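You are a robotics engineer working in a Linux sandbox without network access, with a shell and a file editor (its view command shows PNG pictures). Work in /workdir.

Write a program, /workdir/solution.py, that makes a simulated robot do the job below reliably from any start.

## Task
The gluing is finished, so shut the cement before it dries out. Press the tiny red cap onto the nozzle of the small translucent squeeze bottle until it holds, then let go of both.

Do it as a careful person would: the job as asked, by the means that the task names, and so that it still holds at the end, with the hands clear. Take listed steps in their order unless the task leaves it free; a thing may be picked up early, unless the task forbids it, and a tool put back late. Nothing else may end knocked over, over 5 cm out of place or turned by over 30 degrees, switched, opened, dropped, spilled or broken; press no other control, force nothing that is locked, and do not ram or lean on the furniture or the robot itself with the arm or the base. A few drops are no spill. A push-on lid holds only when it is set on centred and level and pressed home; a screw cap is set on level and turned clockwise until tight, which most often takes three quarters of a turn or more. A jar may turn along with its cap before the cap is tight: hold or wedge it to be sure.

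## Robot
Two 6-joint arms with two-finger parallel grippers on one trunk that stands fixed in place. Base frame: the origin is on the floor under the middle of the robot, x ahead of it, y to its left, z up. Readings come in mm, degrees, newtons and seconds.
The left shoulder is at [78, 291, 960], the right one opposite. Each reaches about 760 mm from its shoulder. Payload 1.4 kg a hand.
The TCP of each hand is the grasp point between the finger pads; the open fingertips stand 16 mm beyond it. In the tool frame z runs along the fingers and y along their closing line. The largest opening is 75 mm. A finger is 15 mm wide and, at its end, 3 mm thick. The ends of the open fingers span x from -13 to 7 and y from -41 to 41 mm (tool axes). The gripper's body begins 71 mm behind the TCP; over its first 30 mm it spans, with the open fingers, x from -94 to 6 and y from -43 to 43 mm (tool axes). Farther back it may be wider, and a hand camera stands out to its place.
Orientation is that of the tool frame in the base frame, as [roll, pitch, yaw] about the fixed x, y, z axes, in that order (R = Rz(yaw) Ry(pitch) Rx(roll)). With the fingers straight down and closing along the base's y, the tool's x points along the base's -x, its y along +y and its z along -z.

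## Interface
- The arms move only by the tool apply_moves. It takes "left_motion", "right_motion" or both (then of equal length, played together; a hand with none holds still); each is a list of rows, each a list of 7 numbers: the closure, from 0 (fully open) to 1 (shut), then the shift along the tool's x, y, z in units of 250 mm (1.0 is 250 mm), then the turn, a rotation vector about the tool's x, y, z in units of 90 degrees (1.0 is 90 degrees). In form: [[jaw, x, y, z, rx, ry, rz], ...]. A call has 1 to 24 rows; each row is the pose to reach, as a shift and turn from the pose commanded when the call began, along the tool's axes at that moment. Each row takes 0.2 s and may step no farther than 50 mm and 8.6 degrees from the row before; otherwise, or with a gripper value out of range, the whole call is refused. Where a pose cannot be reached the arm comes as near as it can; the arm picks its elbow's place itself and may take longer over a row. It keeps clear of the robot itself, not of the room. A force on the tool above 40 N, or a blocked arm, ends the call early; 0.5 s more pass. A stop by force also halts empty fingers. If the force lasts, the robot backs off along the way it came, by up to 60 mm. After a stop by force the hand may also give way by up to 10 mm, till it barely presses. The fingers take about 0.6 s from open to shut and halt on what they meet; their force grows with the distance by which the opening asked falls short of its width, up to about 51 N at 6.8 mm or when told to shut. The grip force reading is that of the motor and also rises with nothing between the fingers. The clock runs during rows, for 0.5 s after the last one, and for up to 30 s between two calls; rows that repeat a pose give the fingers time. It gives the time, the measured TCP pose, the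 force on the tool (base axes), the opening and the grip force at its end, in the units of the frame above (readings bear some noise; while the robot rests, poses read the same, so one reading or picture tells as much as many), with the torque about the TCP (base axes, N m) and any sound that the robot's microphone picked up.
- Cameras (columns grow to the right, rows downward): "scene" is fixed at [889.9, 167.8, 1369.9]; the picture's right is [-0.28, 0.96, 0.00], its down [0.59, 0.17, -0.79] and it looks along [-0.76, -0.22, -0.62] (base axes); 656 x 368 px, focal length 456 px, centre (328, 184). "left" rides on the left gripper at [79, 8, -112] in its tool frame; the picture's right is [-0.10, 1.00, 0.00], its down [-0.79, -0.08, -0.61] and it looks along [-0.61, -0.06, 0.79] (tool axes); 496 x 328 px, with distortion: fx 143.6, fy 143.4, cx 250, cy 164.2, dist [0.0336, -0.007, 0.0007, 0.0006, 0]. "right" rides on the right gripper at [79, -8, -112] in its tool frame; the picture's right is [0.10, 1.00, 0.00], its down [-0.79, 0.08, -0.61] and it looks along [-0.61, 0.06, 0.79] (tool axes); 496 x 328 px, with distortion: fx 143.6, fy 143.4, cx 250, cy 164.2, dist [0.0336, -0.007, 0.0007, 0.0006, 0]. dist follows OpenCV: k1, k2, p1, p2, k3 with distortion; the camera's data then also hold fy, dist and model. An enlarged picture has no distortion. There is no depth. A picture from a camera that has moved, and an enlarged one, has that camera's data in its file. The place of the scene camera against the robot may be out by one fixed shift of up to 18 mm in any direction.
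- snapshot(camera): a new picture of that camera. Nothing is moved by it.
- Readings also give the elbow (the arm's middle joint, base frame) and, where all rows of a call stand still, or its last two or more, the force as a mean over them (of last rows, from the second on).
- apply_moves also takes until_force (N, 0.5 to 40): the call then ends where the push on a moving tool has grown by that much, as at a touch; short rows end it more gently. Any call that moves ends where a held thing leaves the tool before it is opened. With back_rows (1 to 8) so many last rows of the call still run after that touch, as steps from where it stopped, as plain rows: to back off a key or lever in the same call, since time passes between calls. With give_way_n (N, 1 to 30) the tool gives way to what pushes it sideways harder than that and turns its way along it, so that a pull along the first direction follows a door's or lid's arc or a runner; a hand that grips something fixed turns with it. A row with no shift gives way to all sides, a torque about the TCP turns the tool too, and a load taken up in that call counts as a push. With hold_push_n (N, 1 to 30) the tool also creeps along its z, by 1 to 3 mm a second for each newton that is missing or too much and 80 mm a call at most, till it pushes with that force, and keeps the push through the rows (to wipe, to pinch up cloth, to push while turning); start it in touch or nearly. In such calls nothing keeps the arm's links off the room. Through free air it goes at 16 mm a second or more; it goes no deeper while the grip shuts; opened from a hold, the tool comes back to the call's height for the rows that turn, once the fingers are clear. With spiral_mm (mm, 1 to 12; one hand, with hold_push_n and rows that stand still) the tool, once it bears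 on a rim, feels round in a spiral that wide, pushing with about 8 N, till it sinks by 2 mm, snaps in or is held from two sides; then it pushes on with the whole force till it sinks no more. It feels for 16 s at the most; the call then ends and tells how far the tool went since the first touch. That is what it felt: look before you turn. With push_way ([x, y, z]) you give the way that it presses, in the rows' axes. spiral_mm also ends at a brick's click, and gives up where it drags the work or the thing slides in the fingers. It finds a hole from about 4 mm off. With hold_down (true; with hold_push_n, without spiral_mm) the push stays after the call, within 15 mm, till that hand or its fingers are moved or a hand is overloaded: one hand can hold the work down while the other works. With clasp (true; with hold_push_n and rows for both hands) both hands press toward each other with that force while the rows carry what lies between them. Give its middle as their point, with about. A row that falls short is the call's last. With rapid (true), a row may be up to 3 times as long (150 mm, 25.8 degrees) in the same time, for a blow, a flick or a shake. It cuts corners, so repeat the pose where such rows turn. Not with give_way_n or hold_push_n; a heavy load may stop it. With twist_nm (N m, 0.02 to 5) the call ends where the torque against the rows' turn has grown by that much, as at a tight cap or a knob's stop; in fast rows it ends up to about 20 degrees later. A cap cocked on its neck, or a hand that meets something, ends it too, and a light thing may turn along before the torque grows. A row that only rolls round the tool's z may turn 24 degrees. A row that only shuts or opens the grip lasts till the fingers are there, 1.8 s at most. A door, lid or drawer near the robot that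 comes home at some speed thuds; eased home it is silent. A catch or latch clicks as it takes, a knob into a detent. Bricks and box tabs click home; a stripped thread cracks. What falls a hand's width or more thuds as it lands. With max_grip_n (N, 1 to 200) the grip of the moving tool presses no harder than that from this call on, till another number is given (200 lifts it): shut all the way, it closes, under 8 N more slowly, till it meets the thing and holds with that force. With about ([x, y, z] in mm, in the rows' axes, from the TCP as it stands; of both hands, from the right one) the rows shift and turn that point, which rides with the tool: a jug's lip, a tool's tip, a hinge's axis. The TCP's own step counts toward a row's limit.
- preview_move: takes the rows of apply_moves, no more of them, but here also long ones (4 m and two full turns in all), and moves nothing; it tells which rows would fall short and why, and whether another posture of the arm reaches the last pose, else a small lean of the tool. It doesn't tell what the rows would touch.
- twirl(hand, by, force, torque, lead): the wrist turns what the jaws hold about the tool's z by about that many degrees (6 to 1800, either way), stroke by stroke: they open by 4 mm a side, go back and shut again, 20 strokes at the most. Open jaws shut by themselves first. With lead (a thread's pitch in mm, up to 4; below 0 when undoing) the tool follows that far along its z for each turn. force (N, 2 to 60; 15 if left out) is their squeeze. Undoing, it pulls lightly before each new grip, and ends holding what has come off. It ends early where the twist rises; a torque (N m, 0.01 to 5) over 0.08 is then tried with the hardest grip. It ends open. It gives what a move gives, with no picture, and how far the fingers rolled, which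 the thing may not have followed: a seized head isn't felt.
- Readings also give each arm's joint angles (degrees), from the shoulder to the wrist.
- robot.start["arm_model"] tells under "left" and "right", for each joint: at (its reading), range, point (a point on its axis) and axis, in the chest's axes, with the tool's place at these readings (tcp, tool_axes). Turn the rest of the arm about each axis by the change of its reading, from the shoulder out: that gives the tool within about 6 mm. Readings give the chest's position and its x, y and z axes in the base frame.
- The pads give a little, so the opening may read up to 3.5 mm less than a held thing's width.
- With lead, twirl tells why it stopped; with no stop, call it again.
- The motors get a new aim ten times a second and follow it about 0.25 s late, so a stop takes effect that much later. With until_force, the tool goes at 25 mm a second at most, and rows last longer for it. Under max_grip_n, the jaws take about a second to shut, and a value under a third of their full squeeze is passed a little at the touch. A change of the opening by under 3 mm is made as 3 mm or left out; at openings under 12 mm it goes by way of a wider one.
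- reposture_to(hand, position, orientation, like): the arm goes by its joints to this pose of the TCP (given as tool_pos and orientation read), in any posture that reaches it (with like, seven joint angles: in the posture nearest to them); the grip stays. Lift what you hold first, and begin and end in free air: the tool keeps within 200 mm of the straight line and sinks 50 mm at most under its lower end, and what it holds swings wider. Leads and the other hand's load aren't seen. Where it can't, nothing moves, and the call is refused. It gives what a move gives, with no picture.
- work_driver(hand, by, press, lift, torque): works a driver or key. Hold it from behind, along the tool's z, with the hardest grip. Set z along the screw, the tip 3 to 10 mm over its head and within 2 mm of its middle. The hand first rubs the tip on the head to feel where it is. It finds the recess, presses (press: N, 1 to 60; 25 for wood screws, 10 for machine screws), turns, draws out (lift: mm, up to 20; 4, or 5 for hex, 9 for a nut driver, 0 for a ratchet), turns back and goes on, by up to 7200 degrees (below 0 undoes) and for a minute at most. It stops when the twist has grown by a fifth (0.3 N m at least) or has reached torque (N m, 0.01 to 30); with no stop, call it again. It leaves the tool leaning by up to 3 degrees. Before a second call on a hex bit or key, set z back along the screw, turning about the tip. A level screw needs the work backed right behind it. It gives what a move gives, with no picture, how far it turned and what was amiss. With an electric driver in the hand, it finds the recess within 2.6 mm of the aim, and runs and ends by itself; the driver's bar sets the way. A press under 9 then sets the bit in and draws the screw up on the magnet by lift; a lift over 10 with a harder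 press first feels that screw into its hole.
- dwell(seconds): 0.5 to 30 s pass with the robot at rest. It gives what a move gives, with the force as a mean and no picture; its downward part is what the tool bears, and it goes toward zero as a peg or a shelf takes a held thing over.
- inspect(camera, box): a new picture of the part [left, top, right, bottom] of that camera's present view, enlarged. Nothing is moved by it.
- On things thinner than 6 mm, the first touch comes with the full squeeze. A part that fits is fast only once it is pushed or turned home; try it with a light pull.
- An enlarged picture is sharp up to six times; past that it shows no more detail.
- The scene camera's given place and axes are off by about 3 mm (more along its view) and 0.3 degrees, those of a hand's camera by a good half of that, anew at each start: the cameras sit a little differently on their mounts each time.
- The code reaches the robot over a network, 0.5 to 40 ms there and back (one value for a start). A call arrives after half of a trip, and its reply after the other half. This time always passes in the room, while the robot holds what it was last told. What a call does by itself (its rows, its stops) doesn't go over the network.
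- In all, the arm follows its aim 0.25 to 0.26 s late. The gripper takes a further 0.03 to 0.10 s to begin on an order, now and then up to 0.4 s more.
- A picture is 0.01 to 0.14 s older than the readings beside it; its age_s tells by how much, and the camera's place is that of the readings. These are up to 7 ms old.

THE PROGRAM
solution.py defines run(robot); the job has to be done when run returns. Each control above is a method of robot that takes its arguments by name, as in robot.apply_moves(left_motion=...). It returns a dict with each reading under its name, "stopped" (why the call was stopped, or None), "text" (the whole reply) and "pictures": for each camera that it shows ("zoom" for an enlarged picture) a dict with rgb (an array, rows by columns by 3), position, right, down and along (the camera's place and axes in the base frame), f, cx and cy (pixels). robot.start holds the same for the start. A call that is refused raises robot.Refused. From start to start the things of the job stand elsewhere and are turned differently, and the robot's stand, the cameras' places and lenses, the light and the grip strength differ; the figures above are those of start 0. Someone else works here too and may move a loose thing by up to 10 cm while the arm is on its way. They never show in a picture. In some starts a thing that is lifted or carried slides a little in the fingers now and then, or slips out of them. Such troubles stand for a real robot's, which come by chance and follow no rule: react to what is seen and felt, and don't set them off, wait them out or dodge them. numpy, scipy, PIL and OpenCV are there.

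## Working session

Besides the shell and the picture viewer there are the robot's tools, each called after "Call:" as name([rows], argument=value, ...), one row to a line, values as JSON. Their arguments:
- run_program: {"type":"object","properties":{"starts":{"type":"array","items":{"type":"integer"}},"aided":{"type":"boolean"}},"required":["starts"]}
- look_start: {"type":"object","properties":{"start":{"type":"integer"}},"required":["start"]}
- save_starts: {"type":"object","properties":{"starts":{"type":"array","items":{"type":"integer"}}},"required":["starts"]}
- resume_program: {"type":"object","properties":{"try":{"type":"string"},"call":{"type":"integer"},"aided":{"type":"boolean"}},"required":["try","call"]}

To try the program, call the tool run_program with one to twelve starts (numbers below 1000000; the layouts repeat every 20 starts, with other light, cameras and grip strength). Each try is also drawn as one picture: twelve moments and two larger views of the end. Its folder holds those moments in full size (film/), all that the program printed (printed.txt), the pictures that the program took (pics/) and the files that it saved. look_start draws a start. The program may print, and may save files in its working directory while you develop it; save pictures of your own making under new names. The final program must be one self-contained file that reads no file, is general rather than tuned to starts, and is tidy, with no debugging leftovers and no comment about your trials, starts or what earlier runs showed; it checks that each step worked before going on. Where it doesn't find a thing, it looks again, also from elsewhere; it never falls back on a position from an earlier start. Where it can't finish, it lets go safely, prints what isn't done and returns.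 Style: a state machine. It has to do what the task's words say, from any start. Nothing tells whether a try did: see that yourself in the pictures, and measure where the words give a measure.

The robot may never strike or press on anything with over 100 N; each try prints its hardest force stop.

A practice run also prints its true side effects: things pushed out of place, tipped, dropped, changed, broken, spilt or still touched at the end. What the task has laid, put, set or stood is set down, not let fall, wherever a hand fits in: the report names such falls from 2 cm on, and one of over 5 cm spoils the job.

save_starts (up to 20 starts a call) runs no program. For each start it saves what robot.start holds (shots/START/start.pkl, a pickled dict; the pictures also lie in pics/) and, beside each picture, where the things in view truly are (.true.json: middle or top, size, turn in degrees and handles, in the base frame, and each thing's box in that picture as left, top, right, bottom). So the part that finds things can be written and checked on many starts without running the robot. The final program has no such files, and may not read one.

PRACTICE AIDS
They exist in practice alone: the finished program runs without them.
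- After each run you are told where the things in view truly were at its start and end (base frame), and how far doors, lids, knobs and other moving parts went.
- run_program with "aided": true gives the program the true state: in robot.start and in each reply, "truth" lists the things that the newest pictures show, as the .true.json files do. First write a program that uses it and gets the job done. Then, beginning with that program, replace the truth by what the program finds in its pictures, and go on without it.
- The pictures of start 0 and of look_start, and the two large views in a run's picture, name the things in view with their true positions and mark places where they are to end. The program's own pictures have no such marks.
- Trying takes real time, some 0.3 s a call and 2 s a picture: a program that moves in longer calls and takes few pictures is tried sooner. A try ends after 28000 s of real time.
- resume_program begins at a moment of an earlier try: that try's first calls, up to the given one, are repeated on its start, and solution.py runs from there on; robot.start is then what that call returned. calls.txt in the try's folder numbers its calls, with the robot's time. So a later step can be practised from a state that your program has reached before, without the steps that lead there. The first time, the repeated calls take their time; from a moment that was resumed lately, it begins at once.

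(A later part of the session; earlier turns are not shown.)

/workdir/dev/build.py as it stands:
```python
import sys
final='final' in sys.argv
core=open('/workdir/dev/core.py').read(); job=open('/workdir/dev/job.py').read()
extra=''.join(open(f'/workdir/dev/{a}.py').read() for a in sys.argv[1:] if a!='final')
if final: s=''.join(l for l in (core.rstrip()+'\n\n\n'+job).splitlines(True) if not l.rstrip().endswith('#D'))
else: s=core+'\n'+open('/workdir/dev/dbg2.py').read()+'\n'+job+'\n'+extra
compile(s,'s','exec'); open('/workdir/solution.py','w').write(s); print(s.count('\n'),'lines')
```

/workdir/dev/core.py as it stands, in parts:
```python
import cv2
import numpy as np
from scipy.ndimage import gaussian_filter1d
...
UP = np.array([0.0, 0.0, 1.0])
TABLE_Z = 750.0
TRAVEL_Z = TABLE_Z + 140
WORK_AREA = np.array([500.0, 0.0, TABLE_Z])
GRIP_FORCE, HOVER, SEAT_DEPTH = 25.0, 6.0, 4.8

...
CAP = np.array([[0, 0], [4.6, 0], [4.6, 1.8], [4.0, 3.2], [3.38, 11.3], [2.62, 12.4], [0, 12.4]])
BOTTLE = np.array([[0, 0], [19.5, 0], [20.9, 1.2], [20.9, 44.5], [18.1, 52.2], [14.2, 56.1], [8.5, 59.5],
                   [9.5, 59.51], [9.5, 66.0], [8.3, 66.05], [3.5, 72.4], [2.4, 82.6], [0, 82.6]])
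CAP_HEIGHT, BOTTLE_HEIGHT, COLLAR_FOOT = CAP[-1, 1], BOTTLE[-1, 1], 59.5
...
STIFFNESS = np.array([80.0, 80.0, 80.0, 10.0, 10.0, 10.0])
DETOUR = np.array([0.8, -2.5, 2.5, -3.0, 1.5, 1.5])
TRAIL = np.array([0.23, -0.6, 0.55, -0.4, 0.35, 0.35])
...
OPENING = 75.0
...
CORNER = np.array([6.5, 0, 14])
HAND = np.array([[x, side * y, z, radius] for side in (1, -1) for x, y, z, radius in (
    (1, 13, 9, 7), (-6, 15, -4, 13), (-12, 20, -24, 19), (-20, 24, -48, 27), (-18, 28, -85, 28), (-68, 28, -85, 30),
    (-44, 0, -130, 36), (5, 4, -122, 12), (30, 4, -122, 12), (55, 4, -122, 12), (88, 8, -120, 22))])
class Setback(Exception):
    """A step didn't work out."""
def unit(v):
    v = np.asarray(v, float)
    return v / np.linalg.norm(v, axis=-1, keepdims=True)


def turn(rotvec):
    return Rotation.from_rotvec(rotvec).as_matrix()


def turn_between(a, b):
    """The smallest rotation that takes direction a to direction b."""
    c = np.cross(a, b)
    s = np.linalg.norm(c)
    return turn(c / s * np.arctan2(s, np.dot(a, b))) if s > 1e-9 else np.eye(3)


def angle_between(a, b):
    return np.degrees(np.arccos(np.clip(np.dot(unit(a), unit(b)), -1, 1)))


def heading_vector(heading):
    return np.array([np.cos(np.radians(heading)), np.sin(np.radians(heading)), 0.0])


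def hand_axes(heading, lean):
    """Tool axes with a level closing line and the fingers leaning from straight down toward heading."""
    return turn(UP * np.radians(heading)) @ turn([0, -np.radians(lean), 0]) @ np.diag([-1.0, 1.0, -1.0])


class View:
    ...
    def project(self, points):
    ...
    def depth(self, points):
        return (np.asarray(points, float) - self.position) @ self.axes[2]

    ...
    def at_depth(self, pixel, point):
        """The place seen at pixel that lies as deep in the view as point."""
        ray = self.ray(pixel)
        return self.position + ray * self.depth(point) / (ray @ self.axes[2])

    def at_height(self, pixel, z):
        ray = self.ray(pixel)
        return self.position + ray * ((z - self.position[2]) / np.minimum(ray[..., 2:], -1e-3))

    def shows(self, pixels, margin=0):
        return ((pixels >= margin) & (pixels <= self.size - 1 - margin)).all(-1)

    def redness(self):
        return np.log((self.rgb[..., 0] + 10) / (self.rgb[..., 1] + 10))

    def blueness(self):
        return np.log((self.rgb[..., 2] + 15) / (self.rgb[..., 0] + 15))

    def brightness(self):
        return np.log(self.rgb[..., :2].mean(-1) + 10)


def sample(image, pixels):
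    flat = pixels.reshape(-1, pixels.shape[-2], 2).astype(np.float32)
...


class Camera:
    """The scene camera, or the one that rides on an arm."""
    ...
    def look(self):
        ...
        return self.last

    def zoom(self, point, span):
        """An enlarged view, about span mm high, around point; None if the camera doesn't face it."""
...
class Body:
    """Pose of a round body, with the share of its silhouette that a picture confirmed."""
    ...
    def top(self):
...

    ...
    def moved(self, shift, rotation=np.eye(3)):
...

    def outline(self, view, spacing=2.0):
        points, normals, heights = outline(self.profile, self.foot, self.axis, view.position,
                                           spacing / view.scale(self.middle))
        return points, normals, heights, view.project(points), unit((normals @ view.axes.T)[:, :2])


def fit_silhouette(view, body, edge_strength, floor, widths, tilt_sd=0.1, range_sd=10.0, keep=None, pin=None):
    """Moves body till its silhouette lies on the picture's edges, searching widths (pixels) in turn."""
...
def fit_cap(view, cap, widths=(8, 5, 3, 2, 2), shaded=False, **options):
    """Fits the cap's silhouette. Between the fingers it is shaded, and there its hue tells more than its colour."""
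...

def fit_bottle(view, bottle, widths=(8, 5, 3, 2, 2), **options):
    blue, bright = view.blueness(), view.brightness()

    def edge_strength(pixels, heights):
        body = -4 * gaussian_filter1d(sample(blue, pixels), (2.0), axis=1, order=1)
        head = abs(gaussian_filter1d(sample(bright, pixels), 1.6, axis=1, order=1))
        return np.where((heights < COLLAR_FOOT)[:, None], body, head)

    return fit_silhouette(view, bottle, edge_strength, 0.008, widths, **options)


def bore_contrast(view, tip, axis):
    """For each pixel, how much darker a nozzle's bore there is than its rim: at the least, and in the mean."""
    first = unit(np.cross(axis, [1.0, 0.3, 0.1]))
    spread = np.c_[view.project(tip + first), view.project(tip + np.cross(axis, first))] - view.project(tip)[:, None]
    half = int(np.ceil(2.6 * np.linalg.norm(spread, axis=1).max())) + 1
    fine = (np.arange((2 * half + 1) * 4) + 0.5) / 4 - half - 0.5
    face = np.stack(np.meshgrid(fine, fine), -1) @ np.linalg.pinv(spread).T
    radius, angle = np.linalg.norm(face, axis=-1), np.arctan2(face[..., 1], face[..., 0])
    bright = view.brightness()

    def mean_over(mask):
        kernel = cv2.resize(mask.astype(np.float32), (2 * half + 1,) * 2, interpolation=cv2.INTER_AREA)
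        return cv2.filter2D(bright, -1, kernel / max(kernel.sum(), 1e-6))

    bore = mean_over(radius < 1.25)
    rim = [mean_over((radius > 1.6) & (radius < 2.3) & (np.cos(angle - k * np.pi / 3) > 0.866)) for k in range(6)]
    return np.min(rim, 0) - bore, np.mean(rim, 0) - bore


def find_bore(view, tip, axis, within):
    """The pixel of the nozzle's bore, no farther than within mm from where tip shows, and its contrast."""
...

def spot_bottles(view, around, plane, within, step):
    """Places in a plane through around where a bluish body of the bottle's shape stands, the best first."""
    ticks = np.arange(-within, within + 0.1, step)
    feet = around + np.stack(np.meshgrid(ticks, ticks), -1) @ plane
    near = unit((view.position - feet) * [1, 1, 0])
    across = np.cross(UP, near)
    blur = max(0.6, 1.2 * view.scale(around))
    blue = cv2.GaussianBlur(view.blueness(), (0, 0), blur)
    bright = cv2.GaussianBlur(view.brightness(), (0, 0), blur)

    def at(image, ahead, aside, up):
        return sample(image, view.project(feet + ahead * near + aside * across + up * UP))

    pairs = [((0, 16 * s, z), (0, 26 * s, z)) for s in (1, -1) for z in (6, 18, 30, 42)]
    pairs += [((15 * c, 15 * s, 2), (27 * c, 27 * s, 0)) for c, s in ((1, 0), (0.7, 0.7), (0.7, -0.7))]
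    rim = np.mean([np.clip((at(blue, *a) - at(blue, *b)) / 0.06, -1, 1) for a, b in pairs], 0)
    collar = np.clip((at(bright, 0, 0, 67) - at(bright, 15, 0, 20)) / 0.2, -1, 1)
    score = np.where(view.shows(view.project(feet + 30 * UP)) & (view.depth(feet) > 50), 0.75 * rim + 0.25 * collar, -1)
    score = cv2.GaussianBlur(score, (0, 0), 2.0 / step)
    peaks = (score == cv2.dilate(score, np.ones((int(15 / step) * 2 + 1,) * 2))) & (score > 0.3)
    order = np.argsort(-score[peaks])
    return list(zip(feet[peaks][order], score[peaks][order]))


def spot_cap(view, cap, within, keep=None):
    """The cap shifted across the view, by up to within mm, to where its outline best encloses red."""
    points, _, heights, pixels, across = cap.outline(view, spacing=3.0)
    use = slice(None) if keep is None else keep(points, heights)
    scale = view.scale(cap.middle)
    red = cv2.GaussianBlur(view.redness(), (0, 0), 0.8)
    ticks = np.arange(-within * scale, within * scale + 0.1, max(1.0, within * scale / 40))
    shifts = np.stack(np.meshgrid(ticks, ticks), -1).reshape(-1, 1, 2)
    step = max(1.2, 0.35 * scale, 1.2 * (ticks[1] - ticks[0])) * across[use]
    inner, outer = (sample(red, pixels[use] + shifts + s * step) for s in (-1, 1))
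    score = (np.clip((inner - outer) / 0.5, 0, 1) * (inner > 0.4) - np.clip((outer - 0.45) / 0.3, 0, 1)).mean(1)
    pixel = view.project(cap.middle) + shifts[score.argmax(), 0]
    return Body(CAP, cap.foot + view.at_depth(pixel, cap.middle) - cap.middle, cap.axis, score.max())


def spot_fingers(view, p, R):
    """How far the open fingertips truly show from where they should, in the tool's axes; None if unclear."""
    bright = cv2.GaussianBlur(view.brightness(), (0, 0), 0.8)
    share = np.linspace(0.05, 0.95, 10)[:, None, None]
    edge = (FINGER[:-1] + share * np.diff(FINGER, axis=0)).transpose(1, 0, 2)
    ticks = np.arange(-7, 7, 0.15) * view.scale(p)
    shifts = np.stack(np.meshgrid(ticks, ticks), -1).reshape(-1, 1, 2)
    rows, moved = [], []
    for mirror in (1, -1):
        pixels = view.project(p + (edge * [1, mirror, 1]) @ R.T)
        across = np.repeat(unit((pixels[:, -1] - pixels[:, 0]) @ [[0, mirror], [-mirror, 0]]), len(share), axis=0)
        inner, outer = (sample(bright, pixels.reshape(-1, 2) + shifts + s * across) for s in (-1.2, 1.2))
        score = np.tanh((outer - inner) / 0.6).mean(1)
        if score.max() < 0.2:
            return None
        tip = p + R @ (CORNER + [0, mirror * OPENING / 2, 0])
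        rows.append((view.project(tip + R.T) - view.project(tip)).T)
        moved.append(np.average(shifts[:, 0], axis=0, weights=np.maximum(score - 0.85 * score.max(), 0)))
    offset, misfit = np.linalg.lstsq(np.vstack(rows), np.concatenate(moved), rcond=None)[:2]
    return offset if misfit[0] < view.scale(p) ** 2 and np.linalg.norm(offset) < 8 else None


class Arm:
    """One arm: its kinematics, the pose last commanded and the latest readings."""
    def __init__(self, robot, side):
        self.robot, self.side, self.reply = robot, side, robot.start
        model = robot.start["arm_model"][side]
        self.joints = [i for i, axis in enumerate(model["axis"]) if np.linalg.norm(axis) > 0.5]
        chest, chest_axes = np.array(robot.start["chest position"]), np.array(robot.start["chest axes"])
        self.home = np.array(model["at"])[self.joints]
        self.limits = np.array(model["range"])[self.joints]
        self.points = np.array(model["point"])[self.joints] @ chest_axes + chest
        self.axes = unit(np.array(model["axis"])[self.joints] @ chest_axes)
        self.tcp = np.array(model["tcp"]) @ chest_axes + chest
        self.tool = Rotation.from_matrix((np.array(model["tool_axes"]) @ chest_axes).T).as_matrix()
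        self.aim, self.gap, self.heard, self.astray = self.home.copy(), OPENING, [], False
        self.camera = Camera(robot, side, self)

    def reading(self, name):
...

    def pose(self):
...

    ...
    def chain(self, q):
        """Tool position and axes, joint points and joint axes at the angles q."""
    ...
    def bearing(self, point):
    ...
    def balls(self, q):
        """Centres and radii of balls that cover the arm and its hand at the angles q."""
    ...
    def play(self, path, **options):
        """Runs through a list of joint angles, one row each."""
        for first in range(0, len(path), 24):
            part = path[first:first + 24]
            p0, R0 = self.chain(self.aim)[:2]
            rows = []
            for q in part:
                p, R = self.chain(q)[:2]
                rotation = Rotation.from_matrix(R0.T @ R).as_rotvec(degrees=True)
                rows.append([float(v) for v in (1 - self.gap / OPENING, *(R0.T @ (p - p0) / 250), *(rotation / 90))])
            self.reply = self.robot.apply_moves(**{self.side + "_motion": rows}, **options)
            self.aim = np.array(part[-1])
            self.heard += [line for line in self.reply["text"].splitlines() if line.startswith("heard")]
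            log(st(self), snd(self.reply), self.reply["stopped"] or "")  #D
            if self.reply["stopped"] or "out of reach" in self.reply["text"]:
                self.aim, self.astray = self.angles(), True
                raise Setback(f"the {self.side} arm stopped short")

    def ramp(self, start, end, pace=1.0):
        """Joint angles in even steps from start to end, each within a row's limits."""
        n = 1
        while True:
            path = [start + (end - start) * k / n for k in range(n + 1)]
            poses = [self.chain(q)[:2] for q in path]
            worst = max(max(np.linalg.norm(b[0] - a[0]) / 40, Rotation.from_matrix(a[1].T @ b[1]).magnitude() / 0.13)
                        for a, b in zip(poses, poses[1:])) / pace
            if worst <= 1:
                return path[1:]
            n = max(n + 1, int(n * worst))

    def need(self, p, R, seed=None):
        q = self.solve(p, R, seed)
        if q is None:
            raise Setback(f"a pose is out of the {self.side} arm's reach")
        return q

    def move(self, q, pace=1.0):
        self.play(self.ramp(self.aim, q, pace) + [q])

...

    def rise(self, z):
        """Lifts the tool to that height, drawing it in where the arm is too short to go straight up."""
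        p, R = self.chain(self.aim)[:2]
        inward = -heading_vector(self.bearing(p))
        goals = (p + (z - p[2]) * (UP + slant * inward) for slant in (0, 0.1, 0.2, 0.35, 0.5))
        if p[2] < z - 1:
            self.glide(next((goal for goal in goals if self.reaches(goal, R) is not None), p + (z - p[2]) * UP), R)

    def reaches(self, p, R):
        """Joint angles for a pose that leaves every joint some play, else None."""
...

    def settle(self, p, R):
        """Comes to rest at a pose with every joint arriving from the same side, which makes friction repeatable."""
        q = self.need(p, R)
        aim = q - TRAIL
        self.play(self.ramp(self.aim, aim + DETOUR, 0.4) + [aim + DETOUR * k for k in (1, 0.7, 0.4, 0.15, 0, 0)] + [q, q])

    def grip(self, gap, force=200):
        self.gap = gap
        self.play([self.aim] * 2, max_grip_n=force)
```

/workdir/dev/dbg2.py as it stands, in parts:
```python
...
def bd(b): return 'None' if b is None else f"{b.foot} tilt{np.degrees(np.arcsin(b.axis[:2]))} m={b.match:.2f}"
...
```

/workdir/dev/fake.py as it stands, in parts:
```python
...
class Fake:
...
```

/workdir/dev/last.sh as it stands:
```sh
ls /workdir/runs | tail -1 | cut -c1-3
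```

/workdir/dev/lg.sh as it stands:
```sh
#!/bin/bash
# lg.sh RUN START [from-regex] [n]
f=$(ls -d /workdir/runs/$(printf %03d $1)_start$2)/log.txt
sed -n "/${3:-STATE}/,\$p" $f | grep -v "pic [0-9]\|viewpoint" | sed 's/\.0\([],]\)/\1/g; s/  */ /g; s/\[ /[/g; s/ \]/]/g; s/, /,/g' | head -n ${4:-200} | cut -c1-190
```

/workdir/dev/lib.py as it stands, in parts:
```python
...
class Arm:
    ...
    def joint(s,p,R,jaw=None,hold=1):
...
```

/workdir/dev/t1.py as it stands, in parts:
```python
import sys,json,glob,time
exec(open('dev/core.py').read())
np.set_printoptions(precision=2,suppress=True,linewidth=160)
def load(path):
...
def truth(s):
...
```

View /tmp/a.png

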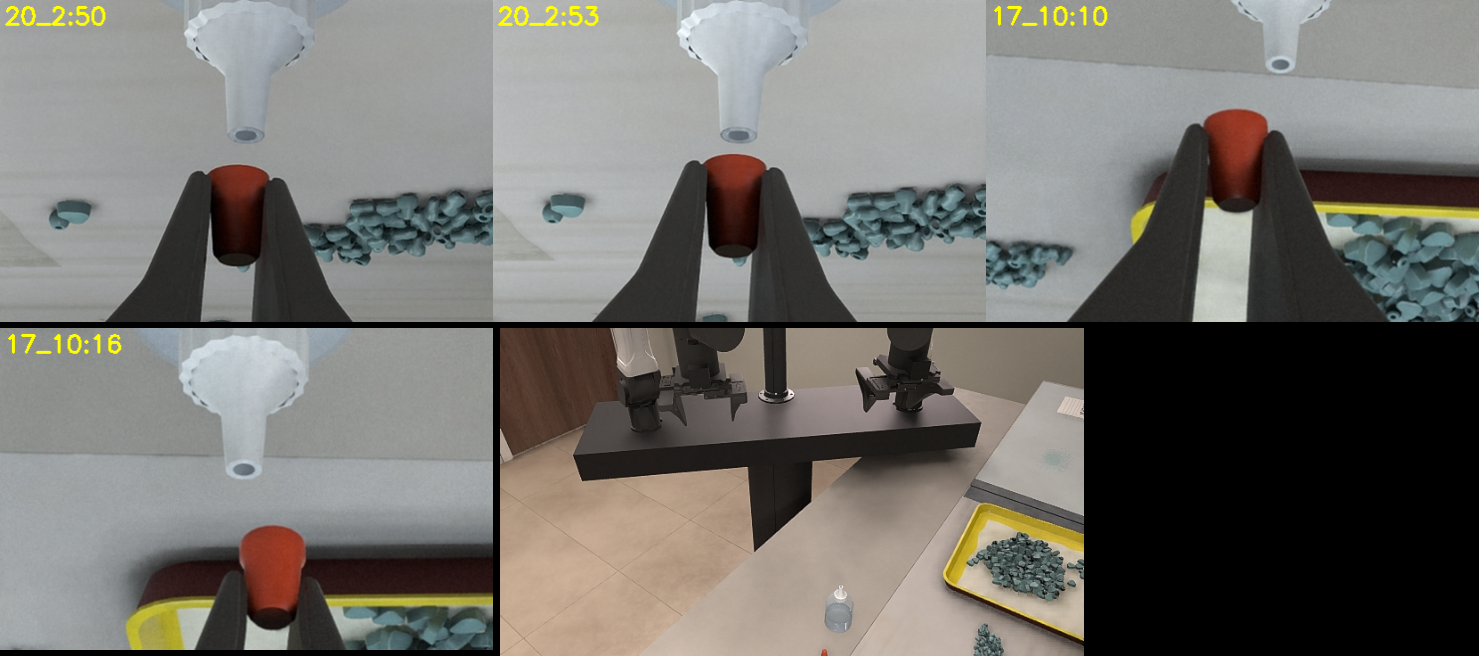

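```bash
cd /workdir; cp dev/core.py dev/core_v1.py; cp dev/job.py dev/job_v1.py; python3 - <<'EOF'
s=open('dev/core.py').read()
a=s.index('def fit_bottle'); b=s.index('def bore_contrast')
s=s[:a]+'''def fit_bottle(view, bottle, reach=(3, 2.5, 1.5, 1, 0.7), **options):
    """Fits the bottle's silhouette, searching so many mm in turn. Its edge shows as a change of shade or of tint."""
    blue, bright = view.blueness(), view.brightness()

    def edge_strength(pixels, heights):
        tint = gaussian_filter1d(sample(blue, pixels), 2.0, axis=1, order=1)
        shade = gaussian_filter1d(sample(bright, pixels), 1.6, axis=1, order=1)
        return np.hypot(shade, 3 * np.minimum(tint, 0))

    widths = np.maximum(np.array(reach) * view.scale(bottle.middle), 2)
    return fit_silhouette(view, bottle, edge_strength, 0.006, widths, **options)


'''+s[b:]
a=s.index('def spot_cap')
s=s[:a]+'''def shift_grid(reach, step):
    ticks = np.arange(-reach, reach + 0.1, step)
    return np.stack(np.meshgrid(ticks, ticks), -1).reshape(-1, 1, 2)


def spot_outline(view, body, within, doubts=(0,)):
    """The body shifted across the view, by up to within mm, to where the picture's edges best run along its outline.

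    Each of the doubts is tried as a share of its range and as a roll about the line of sight."""
    scale, tensor = view.scale(body.middle), 0
    for channel in (view.brightness(), 2 * view.blueness()):
        down, right = np.gradient(cv2.GaussianBlur(channel, (0, 0), max(0.8, 0.4 * scale)) * scale)
        tensor = tensor + np.stack([right ** 2 - down ** 2, 2 * right * down, right ** 2 + down ** 2], -1)
    tensor = cv2.GaussianBlur(tensor, (0, 0), 0.6 * scale)
    direction = tensor[..., :2] / (tensor[..., 2:] + 0.012 ** 2)
    shifts = shift_grid(within * scale, min(1, within / 15) * scale)
    sight, spots = body.middle - view.position, []
    for farther, roll in itertools.product(doubts, doubts):
        axis = turn(unit(sight) * roll) @ body.axis
        trial = Body(body.profile, body.middle + farther * sight - axis * body.profile[-1, 1] / 2, axis)
        pixels, across = trial.outline(view, 2.5 * scale)[3:]
        wanted = np.c_[across[:, 0] ** 2 - across[:, 1] ** 2, 2 * across.prod(1)]
        shown = view.shows(pixels + shifts)
        score = ((sample(direction, pixels + shifts) * wanted).sum(-1) * shown).sum(1)
        score /= np.maximum(shown.sum(1), max(view.shows(pixels).sum(), 20))
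        spots.append(trial.shifted(view, shifts[score.argmax(), 0], score.max()))
    return max(spots, key=lambda spot: spot.match)


'''+s[a:]
s=s.replace('''    ticks = np.arange(-within * scale, within * scale + 0.1, max(1.0, within * scale / 40))
    shifts = np.stack(np.meshgrid(ticks, ticks), -1).reshape(-1, 1, 2)
    step = max(1.2, 0.35 * scale, 1.2 * (ticks[1] - ticks[0])) * across[use]
''','''    shifts = shift_grid(within * scale, 1.0)
    step = max(1.2, 0.35 * scale) * across[use]
''')
s=s.replace('''    pixel = view.project(cap.middle) + shifts[score.argmax(), 0]
    return Body(CAP, cap.foot + view.at_depth(pixel, cap.middle) - cap.middle, cap.axis, score.max())
''','''    return cap.shifted(view, shifts[score.argmax(), 0], score.max())
''')
s=s.replace('''    ticks = np.arange(-7, 7, 0.15) * view.scale(p)
    shifts = np.stack(np.meshgrid(ticks, ticks), -1).reshape(-1, 1, 2)
''','''    shifts = shift_grid(7 * view.scale(p), 0.15 * view.scale(p))
''')
s=s.replace('''    def outline(self, view, spacing=2.0):
''','''    def shifted(self, view, pixels, match):
        """The body moved across the view by so many pixels."""
        shift = view.at_depth(view.project(self.middle) + pixels, self.middle) - self.middle
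        return Body(self.profile, self.foot + shift, self.axis, match)

    def outline(self, view, spacing=2.0):
''')
s=s.replace('import cv2\n','import itertools\n\nimport cv2\n',1)
s=s.replace("self.aim, self.gap, self.heard, self.astray = self.home.copy(), OPENING, [], False","self.aim, self.gap, self.heard, self.sags = self.home.copy(), OPENING, [], []")
s=s.replace("self.aim, self.astray = self.angles(), True","self.aim = self.angles()")
a=s.index('    def ramp('); b=s.index('    def need(')
s=s[:a]+'''    def rows_for(self, path):
        """How many rows it takes to go along a path of joint angles without setting the soft arm swinging."""
        poses = [self.chain(q)[:2] for q in path]
        steps = [max(np.linalg.norm(b[0] - a[0]) / 40, Rotation.from_matrix(a[1].T @ b[1]).magnitude() / 0.12)
                 for a, b in zip(poses, poses[1:])]
        return max(*steps, abs(np.diff(path, axis=0)).max() / 4.5) * len(steps) * np.pi / 2

    def ramp(self, q, pace=1.0):
        """Rows that go straight by the joints to the angles q."""
        rows = self.rows_for(np.linspace(self.aim, q, 9)) / pace
        return [self.aim + share * (q - self.aim) for share in eased(rows)]

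'''+s[b:]
a=s.index('    def move('); b=s.index('    def rise(')
s=s[:a]+'''    def move(self, q):
        self.sags = []
        for stop in np.linspace(self.aim, q, len(self.ramp(q)) // 20 + 2)[1:]:
            self.play(self.ramp(stop) + [stop] * 2)

    def glide(self, p, R):
        """Moves the tool along a straight line."""
        p0, R0 = self.chain(self.aim)[:2]
        spin = Rotation.from_matrix(R @ R0.T).as_rotvec()

        def path(shares):
            angles = [self.aim]
            for share in shares:
                angles.append(self.need(p0 + share * (p - p0), turn(share * spin) @ R0, angles[-1]))
            return angles

        self.sags = []
        self.play(path(eased(1.3 * self.rows_for(path(np.linspace(0.1, 1, 10)))) + [1, 1])[1:])

'''+s[b:]
a=s.index('    def settle('); b=s.index('    def grip(')
s=s[:a]+'''    def settle(self, p, R):
        """Comes to rest at a pose with every joint arriving from the same side, allowing for the sag seen there."""
        p = p + (np.mean(self.sags[-4:], axis=0) if self.sags else 0)
        q = self.need(p, R)
        near = q - TRAIL
        self.play(self.ramp(near + DETOUR, 0.5) + [near + DETOUR * k for k in (1, 0.7, 0.4, 0.15, 0, 0)] + [q, q])
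        self.sags.append(p - self.pose()[0])

'''+s[b:]
s=s.replace('''def heading_vector''','''def eased(rows):
    """Shares of a way, one for each of at least so many rows, that gather and lose speed gently."""
    return list((1 - np.cos(np.linspace(0, np.pi, int(rows) + 2)[1:])) / 2)


def heading_vector''')
s=s.replace("GRIP_FORCE, HOVER, SEAT_DEPTH = 25.0, 6.0, 4.8","GRIP_FORCE, HOVER, SEAT_DEPTH = 25.0, 5.0, 4.8\nMOST_SETBACKS = 14")
open('dev/core.py','w').write(s)
EOF
cat > dev/job.py <<'EOF'
def red_patches(view, place):
    """Middles of the red patches that have about the cap's size; place tells where a pixel's thing is."""
    red = (cv2.GaussianBlur(view.redness(), (0, 0), 0.7) > 0.45).astype(np.uint8)
    _, _, stats, centres = cv2.connectedComponentsWithStats(red)
    middles = [place(centre) for centre in centres[1:]]
    return [p for p, area in zip(middles, stats[1:, 4]) if 12 < area / view.scale(p) ** 2 < 260]


def measure_cap(camera, guess, within):
    """The cap that stands within so many mm of guess, from an enlarged picture; None if there is none."""
    view = camera.zoom(guess.middle, 2 * within + 20)
    if view is None:
        return None
    middles = red_patches(view, lambda pixel: view.at_depth(pixel, guess.middle))
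    for middle in sorted(middles, key=lambda p: np.linalg.norm(p - guess.middle))[:3]:
        cap = fit_cap(view, guess.moved(middle - guess.middle), range_sd=20, tilt_sd=0.07)
        log("   cap", camera.name, bd(cap))  #D
        if cap.match > 0.65 and abs(view.depth(cap.middle) / view.depth(middle) - 1) < 0.2:
            return cap
    return None


def pinned_to_bore(view, bottle, **options):
    """The bottle fitted again with its tip on the nozzle's dark bore, if that shows."""
    bore, contrast = find_bore(view, bottle.top, bottle.axis, 1.8)
    log("      bore", contrast, (bore - view.project(bottle.top)) / view.scale(bottle.top))  #D
    return fit_bottle(view, bottle, (1, 0.7), pin=bore, **options) if contrast > 0.12 else bottle


def measure_bottle(camera, guess, within):
    """The bottle within so many mm of guess, from an enlarged picture; None if there is none."""
    view = camera.zoom(guess.middle + 4 * UP, 2 * within + 90)
    if view is None:
        return None
    spot = spot_outline(view, guess, within, (-0.07, 0, 0.07))
    bottle = fit_bottle(view, spot, range_sd=15)
    log("   bottle", camera.name, spot.match, bd(bottle))  #D
    if spot.match < 0.45 or bottle.match < 0.55 or angle_between(bottle.axis, UP) > 12:
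        return None
    return pinned_to_bore(view, bottle)


def track_bottle(view, bottle):
    """The bottle in a close view of its head, where it may have shifted a little; None if it is gone."""
    spot = spot_outline(view, bottle, 8)
    bottle = fit_bottle(view, spot, (1.2, 0.8, 0.5), tilt_sd=0.001, range_sd=0.05)
    log("   track", spot.match, bd(bottle))  #D
    return pinned_to_bore(view, bottle, tilt_sd=0.001, range_sd=0.05) if spot.match > 0.4 else None


def seated(bottle):
    """The cap as it sits on that bottle."""
    return Body(CAP, bottle.top - SEAT_DEPTH * bottle.axis, bottle.axis)


def on_table(body, eye=None):
    """The body stood upright on the table: straight below where it was seen, or along the sight from eye."""
    foot = body.foot if eye is None else eye + (body.foot - eye) * (TABLE_Z - eye[2]) / (body.foot[2] - eye[2])
    return Body(body.profile, [foot[0], foot[1], TABLE_Z], UP, body.match)


def room_from_bottle(bottle, centres, radii):
    """The least distance between some balls and the bottle."""
    off = centres - bottle.foot
    r, z = np.hypot(off[:, 0], off[:, 1]), off[:, 2]
    return min((np.hypot(np.maximum(r - radius, 0), np.maximum(z - height, 0)) - radii).min()
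               for radius, height in ((21, 54), (10, 70), (4, BOTTLE_HEIGHT)))


def grasp_point(cap, R):
    """Where the TCP has to be for the fingertips to take the cap just above its flare."""
    return cap.foot + 3.8 * cap.axis - 0.7 * unit(R[:, 2] * [1, 1, 0]) - R @ CORNER


class Job:
    """The states of the job. Each does one step, checks it and returns the next state, or raises a Setback."""

    def __init__(self, robot):
        self.scene = Camera(robot, "scene")
        self.arms = [Arm(robot, "right"), Arm(robot, "left")]
        self.worker, self.watcher = self.arms
        self.cap = self.bottle = None       # where they stand
        self.held = None                    # the cap in the worker's tool axes
        self.seen = self.watched = None     # the bottle as the worker's and the watcher's camera place it
        self.hover = None                   # the worker's joint angles over the nozzle, while the cap is down on it
        self.regrasp = False
        self.calibrated, self.plans, self.watches = set(), 0, 0

    # Finding the things.

    def park(self, arm):
        q = arm.need(arm.points[0] + [200, 0, 80], hand_axes(0, 0), arm.home)
        if abs(q - arm.aim).max() > 1:
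            arm.rise(TRAVEL_Z)
            arm.move(q)

    def overlook(self, arm, point):
        """Turns the hand's camera on a point of the table from some way off."""
        heading = arm.bearing(point)
        distance = np.clip(np.linalg.norm((point - arm.points[0])[:2]) - 170, 230, 480)
        p = arm.points[0] * [1, 1, 0] + distance * heading_vector(heading) + (TRAVEL_Z + 20) * UP
        arm.rise(TRAVEL_Z)
        arm.move(arm.need(p, hand_axes(heading, 20)))

    def lookouts(self):
        """Cameras to search with, each brought into place when its turn comes."""
        yield self.scene
        for arm in self.arms:
            self.park(arm)
        yield self.scene
        for arm, side in zip(self.arms, (-1, 1)):
            for ahead, aside in ((80, 50), (-80, -50), (150, -100), (0, 180)):
                self.overlook(arm, WORK_AREA + [ahead, side * aside, 0])
                yield arm.camera
            self.park(arm)

    def find_bottle(self, camera):
        view = camera.look()
        for foot, _ in spot_bottles(view, WORK_AREA, 350, 4)[:3]:
            bottle = measure_bottle(camera, Body(BOTTLE, foot), 25)
            if bottle:
                return on_table(bottle, view.position if camera is self.scene else None)
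        return None

    def find_cap(self, camera):
        view = camera.look()
        middles = red_patches(view, lambda pixel: view.at_height(pixel, TABLE_Z + 6))
        middles = [p for p in middles if abs(p - WORK_AREA).max() < 350]
        for middle in sorted(middles, key=lambda p: np.linalg.norm(p - WORK_AREA))[:5]:
            cap = measure_cap(camera, Body(CAP, middle - 6 * UP), 15)
            if cap:
                return on_table(cap, view.position if camera is self.scene else None)
        return None

    def survey(self):
        for camera in self.lookouts():
            self.bottle = self.bottle or self.find_bottle(camera)
            self.cap = self.cap or self.find_cap(camera)
            log("survey", bd(self.cap), bd(self.bottle))  #D
            if self.cap and self.bottle:
                return self.carry if self.held else self.plan
        print("The", "cap" if self.bottle else "bottle", "can't be found.")
        return self.give_up

    def check_bottle(self):
        """Makes sure that nobody has moved the bottle."""
        bottle = self.find_bottle(self.scene)
        if bottle and np.linalg.norm(bottle.foot - self.bottle.foot) > 25:
            raise Setback("the bottle has been moved")

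    # Picking up the cap.

    def plan(self):
        """Chooses an arm and a grasp that clear the bottle, and reach both the cap and the nozzle with ease."""
        options, easy_bend = [], 48 + 6 * self.plans
        for index, arm in enumerate(self.arms):
            for lean in (22, 28, 34, 38, 42, 46, 49, 52):
                over_nozzle = arm.reaches(self.bottle.top + 35 * UP, hand_axes(arm.bearing(self.bottle.foot), lean))
                for swing in range(-70, 71, 10) if over_nozzle is not None else ():
                    heading = arm.bearing(self.cap.foot) + swing
                    R = hand_axes(heading, lean)
                    p = grasp_point(self.cap, R)
                    sight = np.linspace(p + R @ arm.camera.position, self.cap.middle, 12)
                    room = min(room_from_bottle(self.bottle, p + HAND[:, :3] @ R.T, HAND[:, 3]),
                               room_from_bottle(self.bottle, sight, -8))
                    over_cap = arm.reaches(p + 30 * UP, R) if room > -3 else None
                    if over_cap is not None:
                        strain = sum(max(easy_bend - q[2], 0) for q in (over_cap, over_nozzle)) / 4
                        cost = abs(lean - 35) / 5 + abs(swing) / 12 + 2 * index + strain + max(22 - room, 0) ** 2 / 30
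                        options.append((cost, index, heading, lean, swing, room, over_cap[2], over_nozzle[2]))
        self.plans += 1
        if not options:
            print("No grasp reaches both the cap and the nozzle.")
            return self.give_up
        log("plan", np.array(min(options)))  #D
        _, index, self.heading, self.lean = min(options)[:4]
        self.worker, self.watcher = self.arms[index], self.arms[1 - index]
        return self.approach

    def calibrate(self, arm):
        """Finds where the hand's camera truly sits, from where the open fingertips show in it."""
        p, R = arm.pose()
        offset = spot_fingers(arm.camera.zoom(p + R @ CORNER, 75), p, R)
        log("fingers", offset)  #D
        if offset is not None:
            arm.camera.position = arm.camera.position - offset
            self.calibrated.add(arm.side)

    def sight_cap(self, cap, within):
        cap = measure_cap(self.worker.camera, cap, within)
        if cap is None:
            raise Setback("the cap isn't where it was")
        return cap

    def approach(self):
        arm = self.worker
        self.watcher.gap, arm.gap = 0, OPENING
        self.park(self.watcher)
        self.overlook(arm, self.cap.foot)
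        if arm.side not in self.calibrated:
            self.calibrate(arm)
        arm.gap = 22
        R = hand_axes(self.heading, self.lean)
        p = grasp_point(self.cap, R)
        arm.move(arm.need(p + (TRAVEL_Z - p[2]) * (UP - 0.3 * heading_vector(arm.bearing(p))), R))
        cap = self.sight_cap(self.cap, 35)
        if np.linalg.norm((cap.foot - self.cap.foot)[:2]) > 40:
            raise Setback("the cap has been moved")
        self.check_bottle()
        self.cap = Body(CAP, cap.foot)
        return self.grasp

    def grasp(self):
        arm, R = self.worker, hand_axes(self.heading, self.lean)
        arm.glide(grasp_point(self.cap, R) + 40 * UP, R)
        cap = self.sight_cap(self.cap, 20)
        R = turn_between(R[:, 1], unit(R[:, 1] - cap.axis * (cap.axis @ R[:, 1]))) @ R
        for attempt in range(9):
            arm.settle(grasp_point(cap, R) + (0 if attempt else 14) * cap.axis, R)
            cap = self.sight_cap(cap, 12)
            p, R_now = arm.pose()
            error = (grasp_point(cap, R_now) - p) @ np.c_[heading_vector(self.heading), R_now[:, 1], UP]
            log("grasp", error, arm.sags[-1])  #D
            if (abs(error) < np.array([1.8, 1.3, 0.9]) * (1 + 0.1 * attempt)).all():
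                break
        else:
            raise Setback("the fingers don't come to rest round the cap")
        self.cap, self.held = cap, cap.moved(-R_now.T @ p, R_now.T)
        arm.grip(0, GRIP_FORCE)
        arm.rise(p[2] + 25)
        self.check_hold()
        return self.carry

    def holding(self):
        return self.held is not None and self.worker.reading("finger_gap") > 4

    def held_cap(self):
        return self.held.moved(*self.worker.pose())

    def check_hold(self, view=None):
        """Measures how the cap sits in the fingers now, since it may have slid."""
        if not self.holding():
            raise Setback("the cap isn't in the fingers")
        p, R = self.worker.pose()
        view = view or self.worker.camera.zoom(self.held_cap().middle, 45)
        cap = fit_cap(view, spot_cap(view, self.held_cap(), 7), (6, 4, 3, 2, 2), shaded=True, tilt_sd=0.07, range_sd=0.3)
        held = cap.moved(-R.T @ p, R.T)
        log("hold", held.foot, held.foot - self.held.foot, angle_between(held.axis, self.held.axis), bd(cap))  #D
        if cap.match < 0.4:
            self.regrasp = True
            raise Setback("it is unclear how the cap sits in the fingers")
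        self.held = held

    # Bringing it over the nozzle.

    def pose_for(self, cap, heading, most_tilt):
        """The hand's pose that holds the cap like that, or tilted by up to most_tilt degrees if the reach needs it."""
        R = hand_axes(heading, self.lean)
        R = turn_between(R @ self.held.axis, cap.axis) @ R
        for tilt in range(most_tilt + 1):
            leaning = turn(-R[:, 1] * np.radians(tilt)) @ R
            if self.worker.reaches(cap.foot - leaning @ self.held.foot, leaning) is not None:
                log("pose tilt", tilt, "lean", np.degrees(np.arccos(-leaning[2, 2])))  #D
                return cap.foot - leaning @ self.held.foot, leaning
        self.regrasp = True
        raise Setback("the cap sits too crooked in the fingers to reach there")

    def capping_pose(self, bottle, height, most_tilt):
        cap = Body(CAP, bottle.top + height * bottle.axis, bottle.axis)
        return self.pose_for(cap, self.worker.bearing(self.bottle.foot), most_tilt)

    def sight_bottle(self, guess, within):
        self.seen = measure_bottle(self.worker.camera, guess, within)
        if self.seen is None:
            self.bottle = None
            raise Setback("the bottle isn't where it was")

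    def carry(self):
        arm = self.worker
        self.park(self.watcher)
        arm.rise(TRAVEL_Z)
        p, R = self.capping_pose(self.bottle, 25, 12)
        arm.move(arm.need(p + (TRAVEL_Z + 10 - p[2]) * (UP - 0.5 * heading_vector(arm.bearing(p))), R))
        self.check_hold()
        self.sight_bottle(self.bottle, 45)
        arm.glide(*self.capping_pose(self.seen, 26, 12))
        self.sight_bottle(self.seen, 15)
        self.bottle = on_table(self.seen)
        return self.watch

    def viewpoints(self):
        """Joint angles from which the other hand's camera sees the nozzle from the side, the best first."""
        arm, sign = self.watcher, 1 if self.watcher.side == "left" else -1
        centres, radii = self.worker.balls(self.worker.aim)
        for elevation, stereo in ((23, 85), (23, 100), (23, 70), (17, 85), (30, 85), (17, 100), (17, 70), (23, 56),
                                  (30, 105), (30, 65), (17, 56)):
            azimuth = self.worker.bearing(self.bottle.foot) + 180 - sign * stereo
            eye = self.bottle.top + 215 * unit(heading_vector(azimuth) + np.tan(np.radians(elevation)) * UP)
            for askew, lean in ((38, 32), (38, 45), (28, 58), (50, 32), (-38, 32), (-38, 45)):
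                R = hand_axes(azimuth + 180 + sign * askew, lean)
                q = arm.reaches(eye - R @ arm.camera.position, R)
                if q is None:
                    continue
                way = [arm.balls(step) for step in np.linspace(arm.aim, q, 16)]
                apart = min((np.linalg.norm(c[:, None] - centres, axis=-1) - r[:, None] - radii).min() for c, r in way)
                room = min(room_from_bottle(self.bottle, *balls) for balls in way)
                log("viewpoint", elevation, stereo, askew, lean, apart, room, q)  #D
                if apart > 25 and room > 30:
                    log("VIEW", elevation, stereo, askew, lean, apart, room)  #D
                    yield q
                    break

    def watch(self):
        """Brings the other hand's camera to where the nozzle shows against a ground that isn't red."""
        self.watches += 1
        for q in itertools.islice(self.viewpoints(), (self.watches - 1) % 3, None):
            self.watcher.move(q)
            self.watched = measure_bottle(self.watcher.camera, self.bottle, 40)
            if self.watched:
                view = self.watcher.camera.last
                across = unit(np.cross(UP, self.watched.top - view.position))
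                around = [self.watched.top + x * across + z * UP for x in range(-9, 10, 2) for z in range(-6, 15, 2)]
                if np.mean(sample(view.redness(), view.project(around)) > 0.45) < 0.03:
                    return self.align
        raise Setback("the other hand gets no clear view of the nozzle")

    def offset(self):
        """From the nozzle's tip to the cap's mouth, as the two hands' cameras see it together."""
        views = [arm.camera.zoom(bottle.top - 6 * UP, 58)
                 for arm, bottle in ((self.worker, self.seen), (self.watcher, self.watched))]
        bottles = [view and track_bottle(view, bottle) for view, bottle in zip(views, (self.seen, self.watched))]
        if not all(bottles):
            raise Setback("the nozzle is lost from sight")
        self.seen, self.watched = bottles
        self.check_hold(views[0])

        def flare(points, heights):
            return heights < 7

        guess = self.held_cap().moved(-self.seen.top).moved(self.watched.top, turn_between(self.seen.axis, self.watched.axis))
        spot = spot_cap(views[1], guess, 7, flare)
        from_side = fit_cap(views[1], spot, (2, 2), tilt_sd=0.03, range_sd=0.1, keep=flare)
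        log("   side", spot.match, bd(from_side))  #D
        if from_side.match < 0.3:
            raise Setback("the cap doesn't show from the side")
        rows, values = [], []
        for view, bottle, cap in zip(views, bottles, (self.held_cap(), from_side)):
            level = turn_between(bottle.axis, UP)
            sight = level @ unit(cap.foot - view.position)
            across = unit(np.cross(UP, sight))
            rows += [across, 0.3 * np.cross(sight, across)]
            values += list(rows[-2:] @ level @ (view.at_depth(view.project(cap.foot), bottle.top) - bottle.top))
        offset = np.linalg.lstsq(np.array(rows), np.array(values), rcond=None)[0]
        log("   offset", offset, "misfit", (np.array(rows) @ offset - values) / [1, .3, 1, .3])  #D
        return offset

    def levers(self):
        """How the cap's mouth moves (mm) for a degree of each joint."""
        p, R, points, axes = self.worker.chain(self.worker.angles())
        return np.radians(np.cross(axes, p + R @ self.held.foot - points))

    def align(self):
        """Brings the cap, upright, to where the shoulder joint alone will lower it onto the nozzle."""
        arm = self.worker
        p, R = self.capping_pose(self.seen, 13, 3)
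        arm.settle(p, R)
        self.sight_bottle(self.seen, 15)
        for attempt in range(14):
            offset = self.offset()
            slope = self.levers()[1] / self.levers()[1, 2] - UP
            inward = -0.5 * heading_vector(arm.bearing(p))
            error = (offset - inward - (offset[2] + 1) * slope)[:2]
            tilt = angle_between(self.held_cap().axis, self.seen.axis)
            log("align", offset, error, tilt, arm.sags[-1])  #D
            self.height = offset[2]
            if np.linalg.norm(error) < 0.8 + 0.06 * attempt and 2 < self.height < 8.5 and tilt < 3 + 0.25 * attempt:
                return self.insert
            mouth = self.held_cap().foot - offset + inward + (HOVER + 1) * slope + HOVER * UP
            if tilt > 2:
                R = self.capping_pose(self.seen, HOVER, 3)[1]
            arm.settle(mouth - R @ self.held.foot, R)
        raise Setback("the cap doesn't come to rest over the nozzle")

    # Pressing it on.

    def snapped(self):
        return any("snap" in sound for sound in self.worker.heard)

    def swing_shoulder(self, start, degrees):
        """Turns the shoulder joint alone, to so many degrees below the angles start."""
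        goal = start + degrees * np.eye(6)[1]
        self.worker.play([*np.linspace(self.worker.aim, goal, 13)[1:], goal, goal])

    def insert(self):
        arm = self.worker
        arm.heard.clear()
        self.hover = arm.aim
        lag = arm.angles()[1] - arm.aim[1]
        self.swing_shoulder(self.hover, 1.2 + lag + (self.height + SEAT_DEPTH) / -self.levers()[1, 2])
        offset = self.offset()
        log("insert", offset)  #D
        if not self.snapped() and (offset[2] > -2.5 or np.linalg.norm(offset[:2]) > 2):
            raise Setback("the cap didn't slide onto the nozzle")
        return self.press

    def press(self):
        """Leans on the cap harder and harder till it snaps. Each joint gives what a straight push takes."""
        arm = self.worker
        rest, force = arm.aim, 0
        per_newton = np.degrees(np.degrees(self.levers()) @ -UP / 1000 / STIFFNESS)
        start = arm.pose()[0]  #D
        while force < 24 and not self.snapped():
            arm.play([rest + per_newton * (force + step) for step in (0.6, 1.2, 1.8, 2.4, 3, 3, 3)])
            force += 3
            log("press", force, arm.pose()[0] - start)  #D
        arm.play([*np.linspace(arm.aim, rest, 4 + force * 2 // 3), rest])
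        print("snap" if self.snapped() else "NOSNAP", force, end=" ")  #D
        if not self.snapped():
            raise Setback("the cap didn't snap on")
        return self.release

    def withdraw(self):
        """Takes the cap off the nozzle again. If the bottle comes along, the cap holds after all."""
        arm, down, hover, self.hover = self.worker, self.worker.aim, self.hover, None
        self.swing_shoulder(hover, -2.0)
        bottle = measure_bottle(self.watcher.camera, self.watched, 25)
        if bottle is None:
            raise Setback("the bottle isn't where it was")
        if bottle.top[2] > self.watched.top[2] + 5:
            self.swing_shoulder(down, 0)
            return self.release
        self.watched = bottle
        return self.align

    def release(self):
        arm = self.worker
        arm.play([arm.angles()] * 2)
        arm.grip(40)
        self.held = self.hover = None
        arm.rise(arm.pose()[0][2] + 40)
        return self.verify

    def verify(self):
        """Looks whether the cap has stayed down on the nozzle, then takes the hands clear."""
        for arm, guess in ((self.watcher, self.watched), (self.worker, self.seen)):
            bottle = measure_bottle(arm.camera, guess, 20)
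            cap = bottle and measure_cap(arm.camera, seated(bottle), 10)
            if cap:
                view, home = arm.camera.last, seated(bottle).foot
                off = np.linalg.norm(view.project(cap.foot) - view.project(home)) / view.scale(home)
                log("verify", off, view.at_depth(view.project(cap.foot), home) - home)  #D
                if off < 2.5:
                    self.park(self.watcher)
                    self.park(self.worker)
                    print("The cap is on the bottle.")
                    return None
        self.worker.heard.clear()
        raise Setback("the cap doesn't show on the nozzle")

    # Getting over a setback.

    def recover(self):
        """Goes on from wherever things are now."""
        arm = self.worker
        if self.snapped():
            return self.release
        if not self.holding():
            if arm.gap < 22:
                arm.grip(22)
            self.cap = self.bottle = self.held = self.hover = None
            self.regrasp = False
            arm.rise(TRAVEL_Z)
            return self.survey
        if self.hover is not None:
            return self.withdraw
        if self.regrasp:
            self.put_down()
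            return self.recover
        return self.carry if self.bottle else self.survey

    def put_down(self):
        """Stands the cap where it was picked up."""
        arm = self.worker
        self.park(self.watcher)
        arm.rise(TRAVEL_Z)
        p, R = self.pose_for(self.cap, self.heading, 18)
        arm.move(arm.need(p + (TRAVEL_Z - p[2]) * (UP - 0.3 * heading_vector(arm.bearing(p))), R))
        arm.glide(p + 30 * UP, R)
        arm.settle(p + 8 * UP, R)
        arm.settle(p + UP, R)
        arm.grip(22)
        self.held = None
        arm.rise(TRAVEL_Z)

    def give_up(self):
        if self.holding() and self.hover is None:
            self.put_down()
        self.worker.grip(40)
        self.park(self.watcher)
        self.park(self.worker)
        print("Not done: the cap isn't pressed onto the bottle.")
        return None


def run(robot):
    job = Job(robot)
    state, setbacks = job.survey, 0
    while state:
        log("STATE", state.__name__)  #D
        try:
            state = state()
        except (Setback, robot.Refused) as setback:
            log("SETBACK", setback)  #D
            print(f"Setback in {state.__name__}: {setback}.")
            setbacks += 1
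            if setbacks > MOST_SETBACKS + 2:
                print("Not done: the cap isn't pressed onto the bottle, and the arms can't be brought clear.")
                return
            state = job.recover if setbacks <= MOST_SETBACKS else job.give_up
EOF
python3 - <<'EOF'
s=open('/workdir/dev/core.py').read()
s=s.replace('''def spot_bottles(view, around, plane, within, step):
    """Places in a plane through around where a bluish body of the bottle's shape stands, the best first."""
    ticks = np.arange(-within, within + 0.1, step)
    feet = around + np.stack(np.meshgrid(ticks, ticks), -1) @ plane
''','''def spot_bottles(view, around, within, step):
    """Places on the table where a bluish body of the bottle's shape stands, the best first."""
    ticks = np.arange(-within, within + 0.1, step)
    feet = around + np.stack(np.meshgrid(ticks, ticks, [0]), -1)[:, :, 0]
''')
open('/workdir/dev/core.py','w').write(s)
EOF
python3 dev/build.py
cat > dev/t4.py <<'EOF'
exec(open('dev/t1.py').read().split("if __name__")[0]); exec(open('dev/job.py').read()); sys.path.insert(0,'dev'); from fake import Fake
import re
def log(*a):
    if a[0]=='plan': print(s,job.bottle.foot[:2],job.cap.foot[:2],a[1])
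for s in range(20):
    job=Job(Fake(s)); T=truth(s); job.bottle=Body(BOTTLE,[*T['squeeze'][:2],750])
    if 'red' in T: c=T['red'][:2]
    else:
        v=load(f'shots/{s}/pics/000_scene'); c=min(red_patches(v,lambda px:v.at_height(px,756)),key=lambda p:np.linalg.norm(p-WORK_AREA))[:2]
    job.cap=Body(CAP,[*c,750]); t=time.time(); job.plan()
print(time.time()-t)
EOF
python3 dev/t4.py
```

```text
1097 lines
0 [337.  43.] [573. -49.] [  0.2    0.    26.07  34.     0.   138.34  70.41 108.8 ]
1 [409. -22.] [573. -49.] [  0.2    0.    26.08  34.     0.    47.41  70.36 107.29]
2 [475.   2.] [585.93 -51.06] [ 0.2   0.   25.33 34.    0.   46.03 65.26 86.19]
3 [556.  19.] [608. -14.] [ 9.06  0.   77.57 52.   50.   15.3  48.17 86.02]
4 [342.  26.] [536.48 -12.41] [  0.2    0.    31.12  34.     0.    83.56  76.92 111.58]
5 [368.  53.] [ 579.41 -124.44] [  0.2    0.    18.68  34.     0.   185.38  80.25 100.82]
6 [414. -19.] [537. -85.] [  0.2    0.    24.26  34.     0.    60.    89.69 105.66]
7 [419.  18.] [570.9   14.03] [ 0.2   0.   31.57 34.    0.   35.65 55.42 97.47]
8 [639.  30.] [643. -49.] [ 3.4   0.   23.29 52.    0.   31.49 74.61 48.63]
9 [613. 101.] [608. -85.] [  4.8    1.   -35.09  49.     0.    90.08  49.74  82.3 ]
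10 [363.  30.] [608. -85.] [  0.2    0.    21.43  34.     0.   151.04  61.73 106.83]
11 [384.  -9.] [537. -85.] [  0.2    0.    24.27  34.     0.    87.08  89.76 110.34]
12 [466.   8.] [ 573. -120.] [ 0.2   0.   19.35 34.    0.   90.36 82.07 87.46]
13 [ 513. -103.] [ 573. -120.] [  6.1    0.     9.3   22.   -10.    13.05  55.8   72.65]
14 [512.  -7.] [537. -85.] [ 1.11  0.   34.28 34.   10.   20.5  89.15 76.54]
15 [ 530. -102.] [608. -85.] [ 3.98  0.   31.44 28.   10.   18.16 42.97 77.22]
16 [523. -14.] [537. -85.] [ 2.09  0.   34.27 38.   10.   17.55 95.18 81.34]
17 [423.  38.] [565.12  27.42] [ 0.2   0.   32.96 34.    0.   42.48 53.91 92.15]
18 [320. 127.] [541.52 -16.25] [  0.2    0.    30.52  34.     0.   179.67  75.87  90.79]Traceback (most recent call last):
  File "/workdir/dev/t4.py", line 9, in <module>
    v=load(f'shots/{s}/pics/000_scene'); c=min(red_patches(v,lambda px:v.at_height(px,756)),key=lambda p:np.linalg.norm(p-WORK_AREA))[:2]
                                           ~~~^^^^^^^^^^^^^^^^^^^^^^^^^^^^^^^^^^^^^^^^^^^^^^^^^^^^^^^^^^^^^^^^^^^^^^^^^^^^^^^^^^^^^^^
ValueError: min() iterable argument is empty
```

```bash
cd /workdir; python3 - <<'EOF'
s=open('dev/job.py').read()
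s=s.replace('''                    sight = np.linspace(p + R @ arm.camera.position, self.cap.middle, 12)
                    room = min(room_from_bottle(self.bottle, p + HAND[:, :3] @ R.T, HAND[:, 3]),
                               room_from_bottle(self.bottle, sight, -8))
''','''                    sight = np.linspace(p + R @ arm.camera.position, self.cap.middle, 30)
                    room = min(room_from_bottle(self.bottle, p + HAND[:, :3] @ R.T, HAND[:, 3]),
                               2.5 * room_from_bottle(self.bottle, sight, 3))
''')
open('dev/job.py','w').write(s)
EOF
python3 dev/build.py
cat > dev/sum.sh <<'EOF'
#!/bin/bash
# one line a start: states, setbacks
for d in $(ls -d /workdir/runs/$(printf %03d $((10#${1:-$(/workdir/dev/last.sh)})))_start* | sort -t t -k4 -n); do
echo "$(basename $d): g$(grep -c '^grasp' $d/log.txt) a$(grep -c '^align' $d/log.txt) i$(grep -c '^insert' $d/log.txt) $(grep '^press' $d/log.txt | tail -1 | cut -d' ' -f2)N $(grep '^VIEW' $d/log.txt | cut -d' ' -f2-5 | tr ' \n' ', ') $(grep '^verify' $d/log.txt | cut -d' ' -f2| tr '\n' ' ') $(grep -o "thud[^']*" $d/log.txt | tr '\n' ' ') $(grep '^SETBACK' $d/log.txt | cut -c9- | tr '\n' ';')"; done
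EOF
chmod +x dev/sum.sh; sed -i 's/printf %03d \$1/printf %03d $((10#$1))/' dev/lg.sh
```

```text
1097 lines
```

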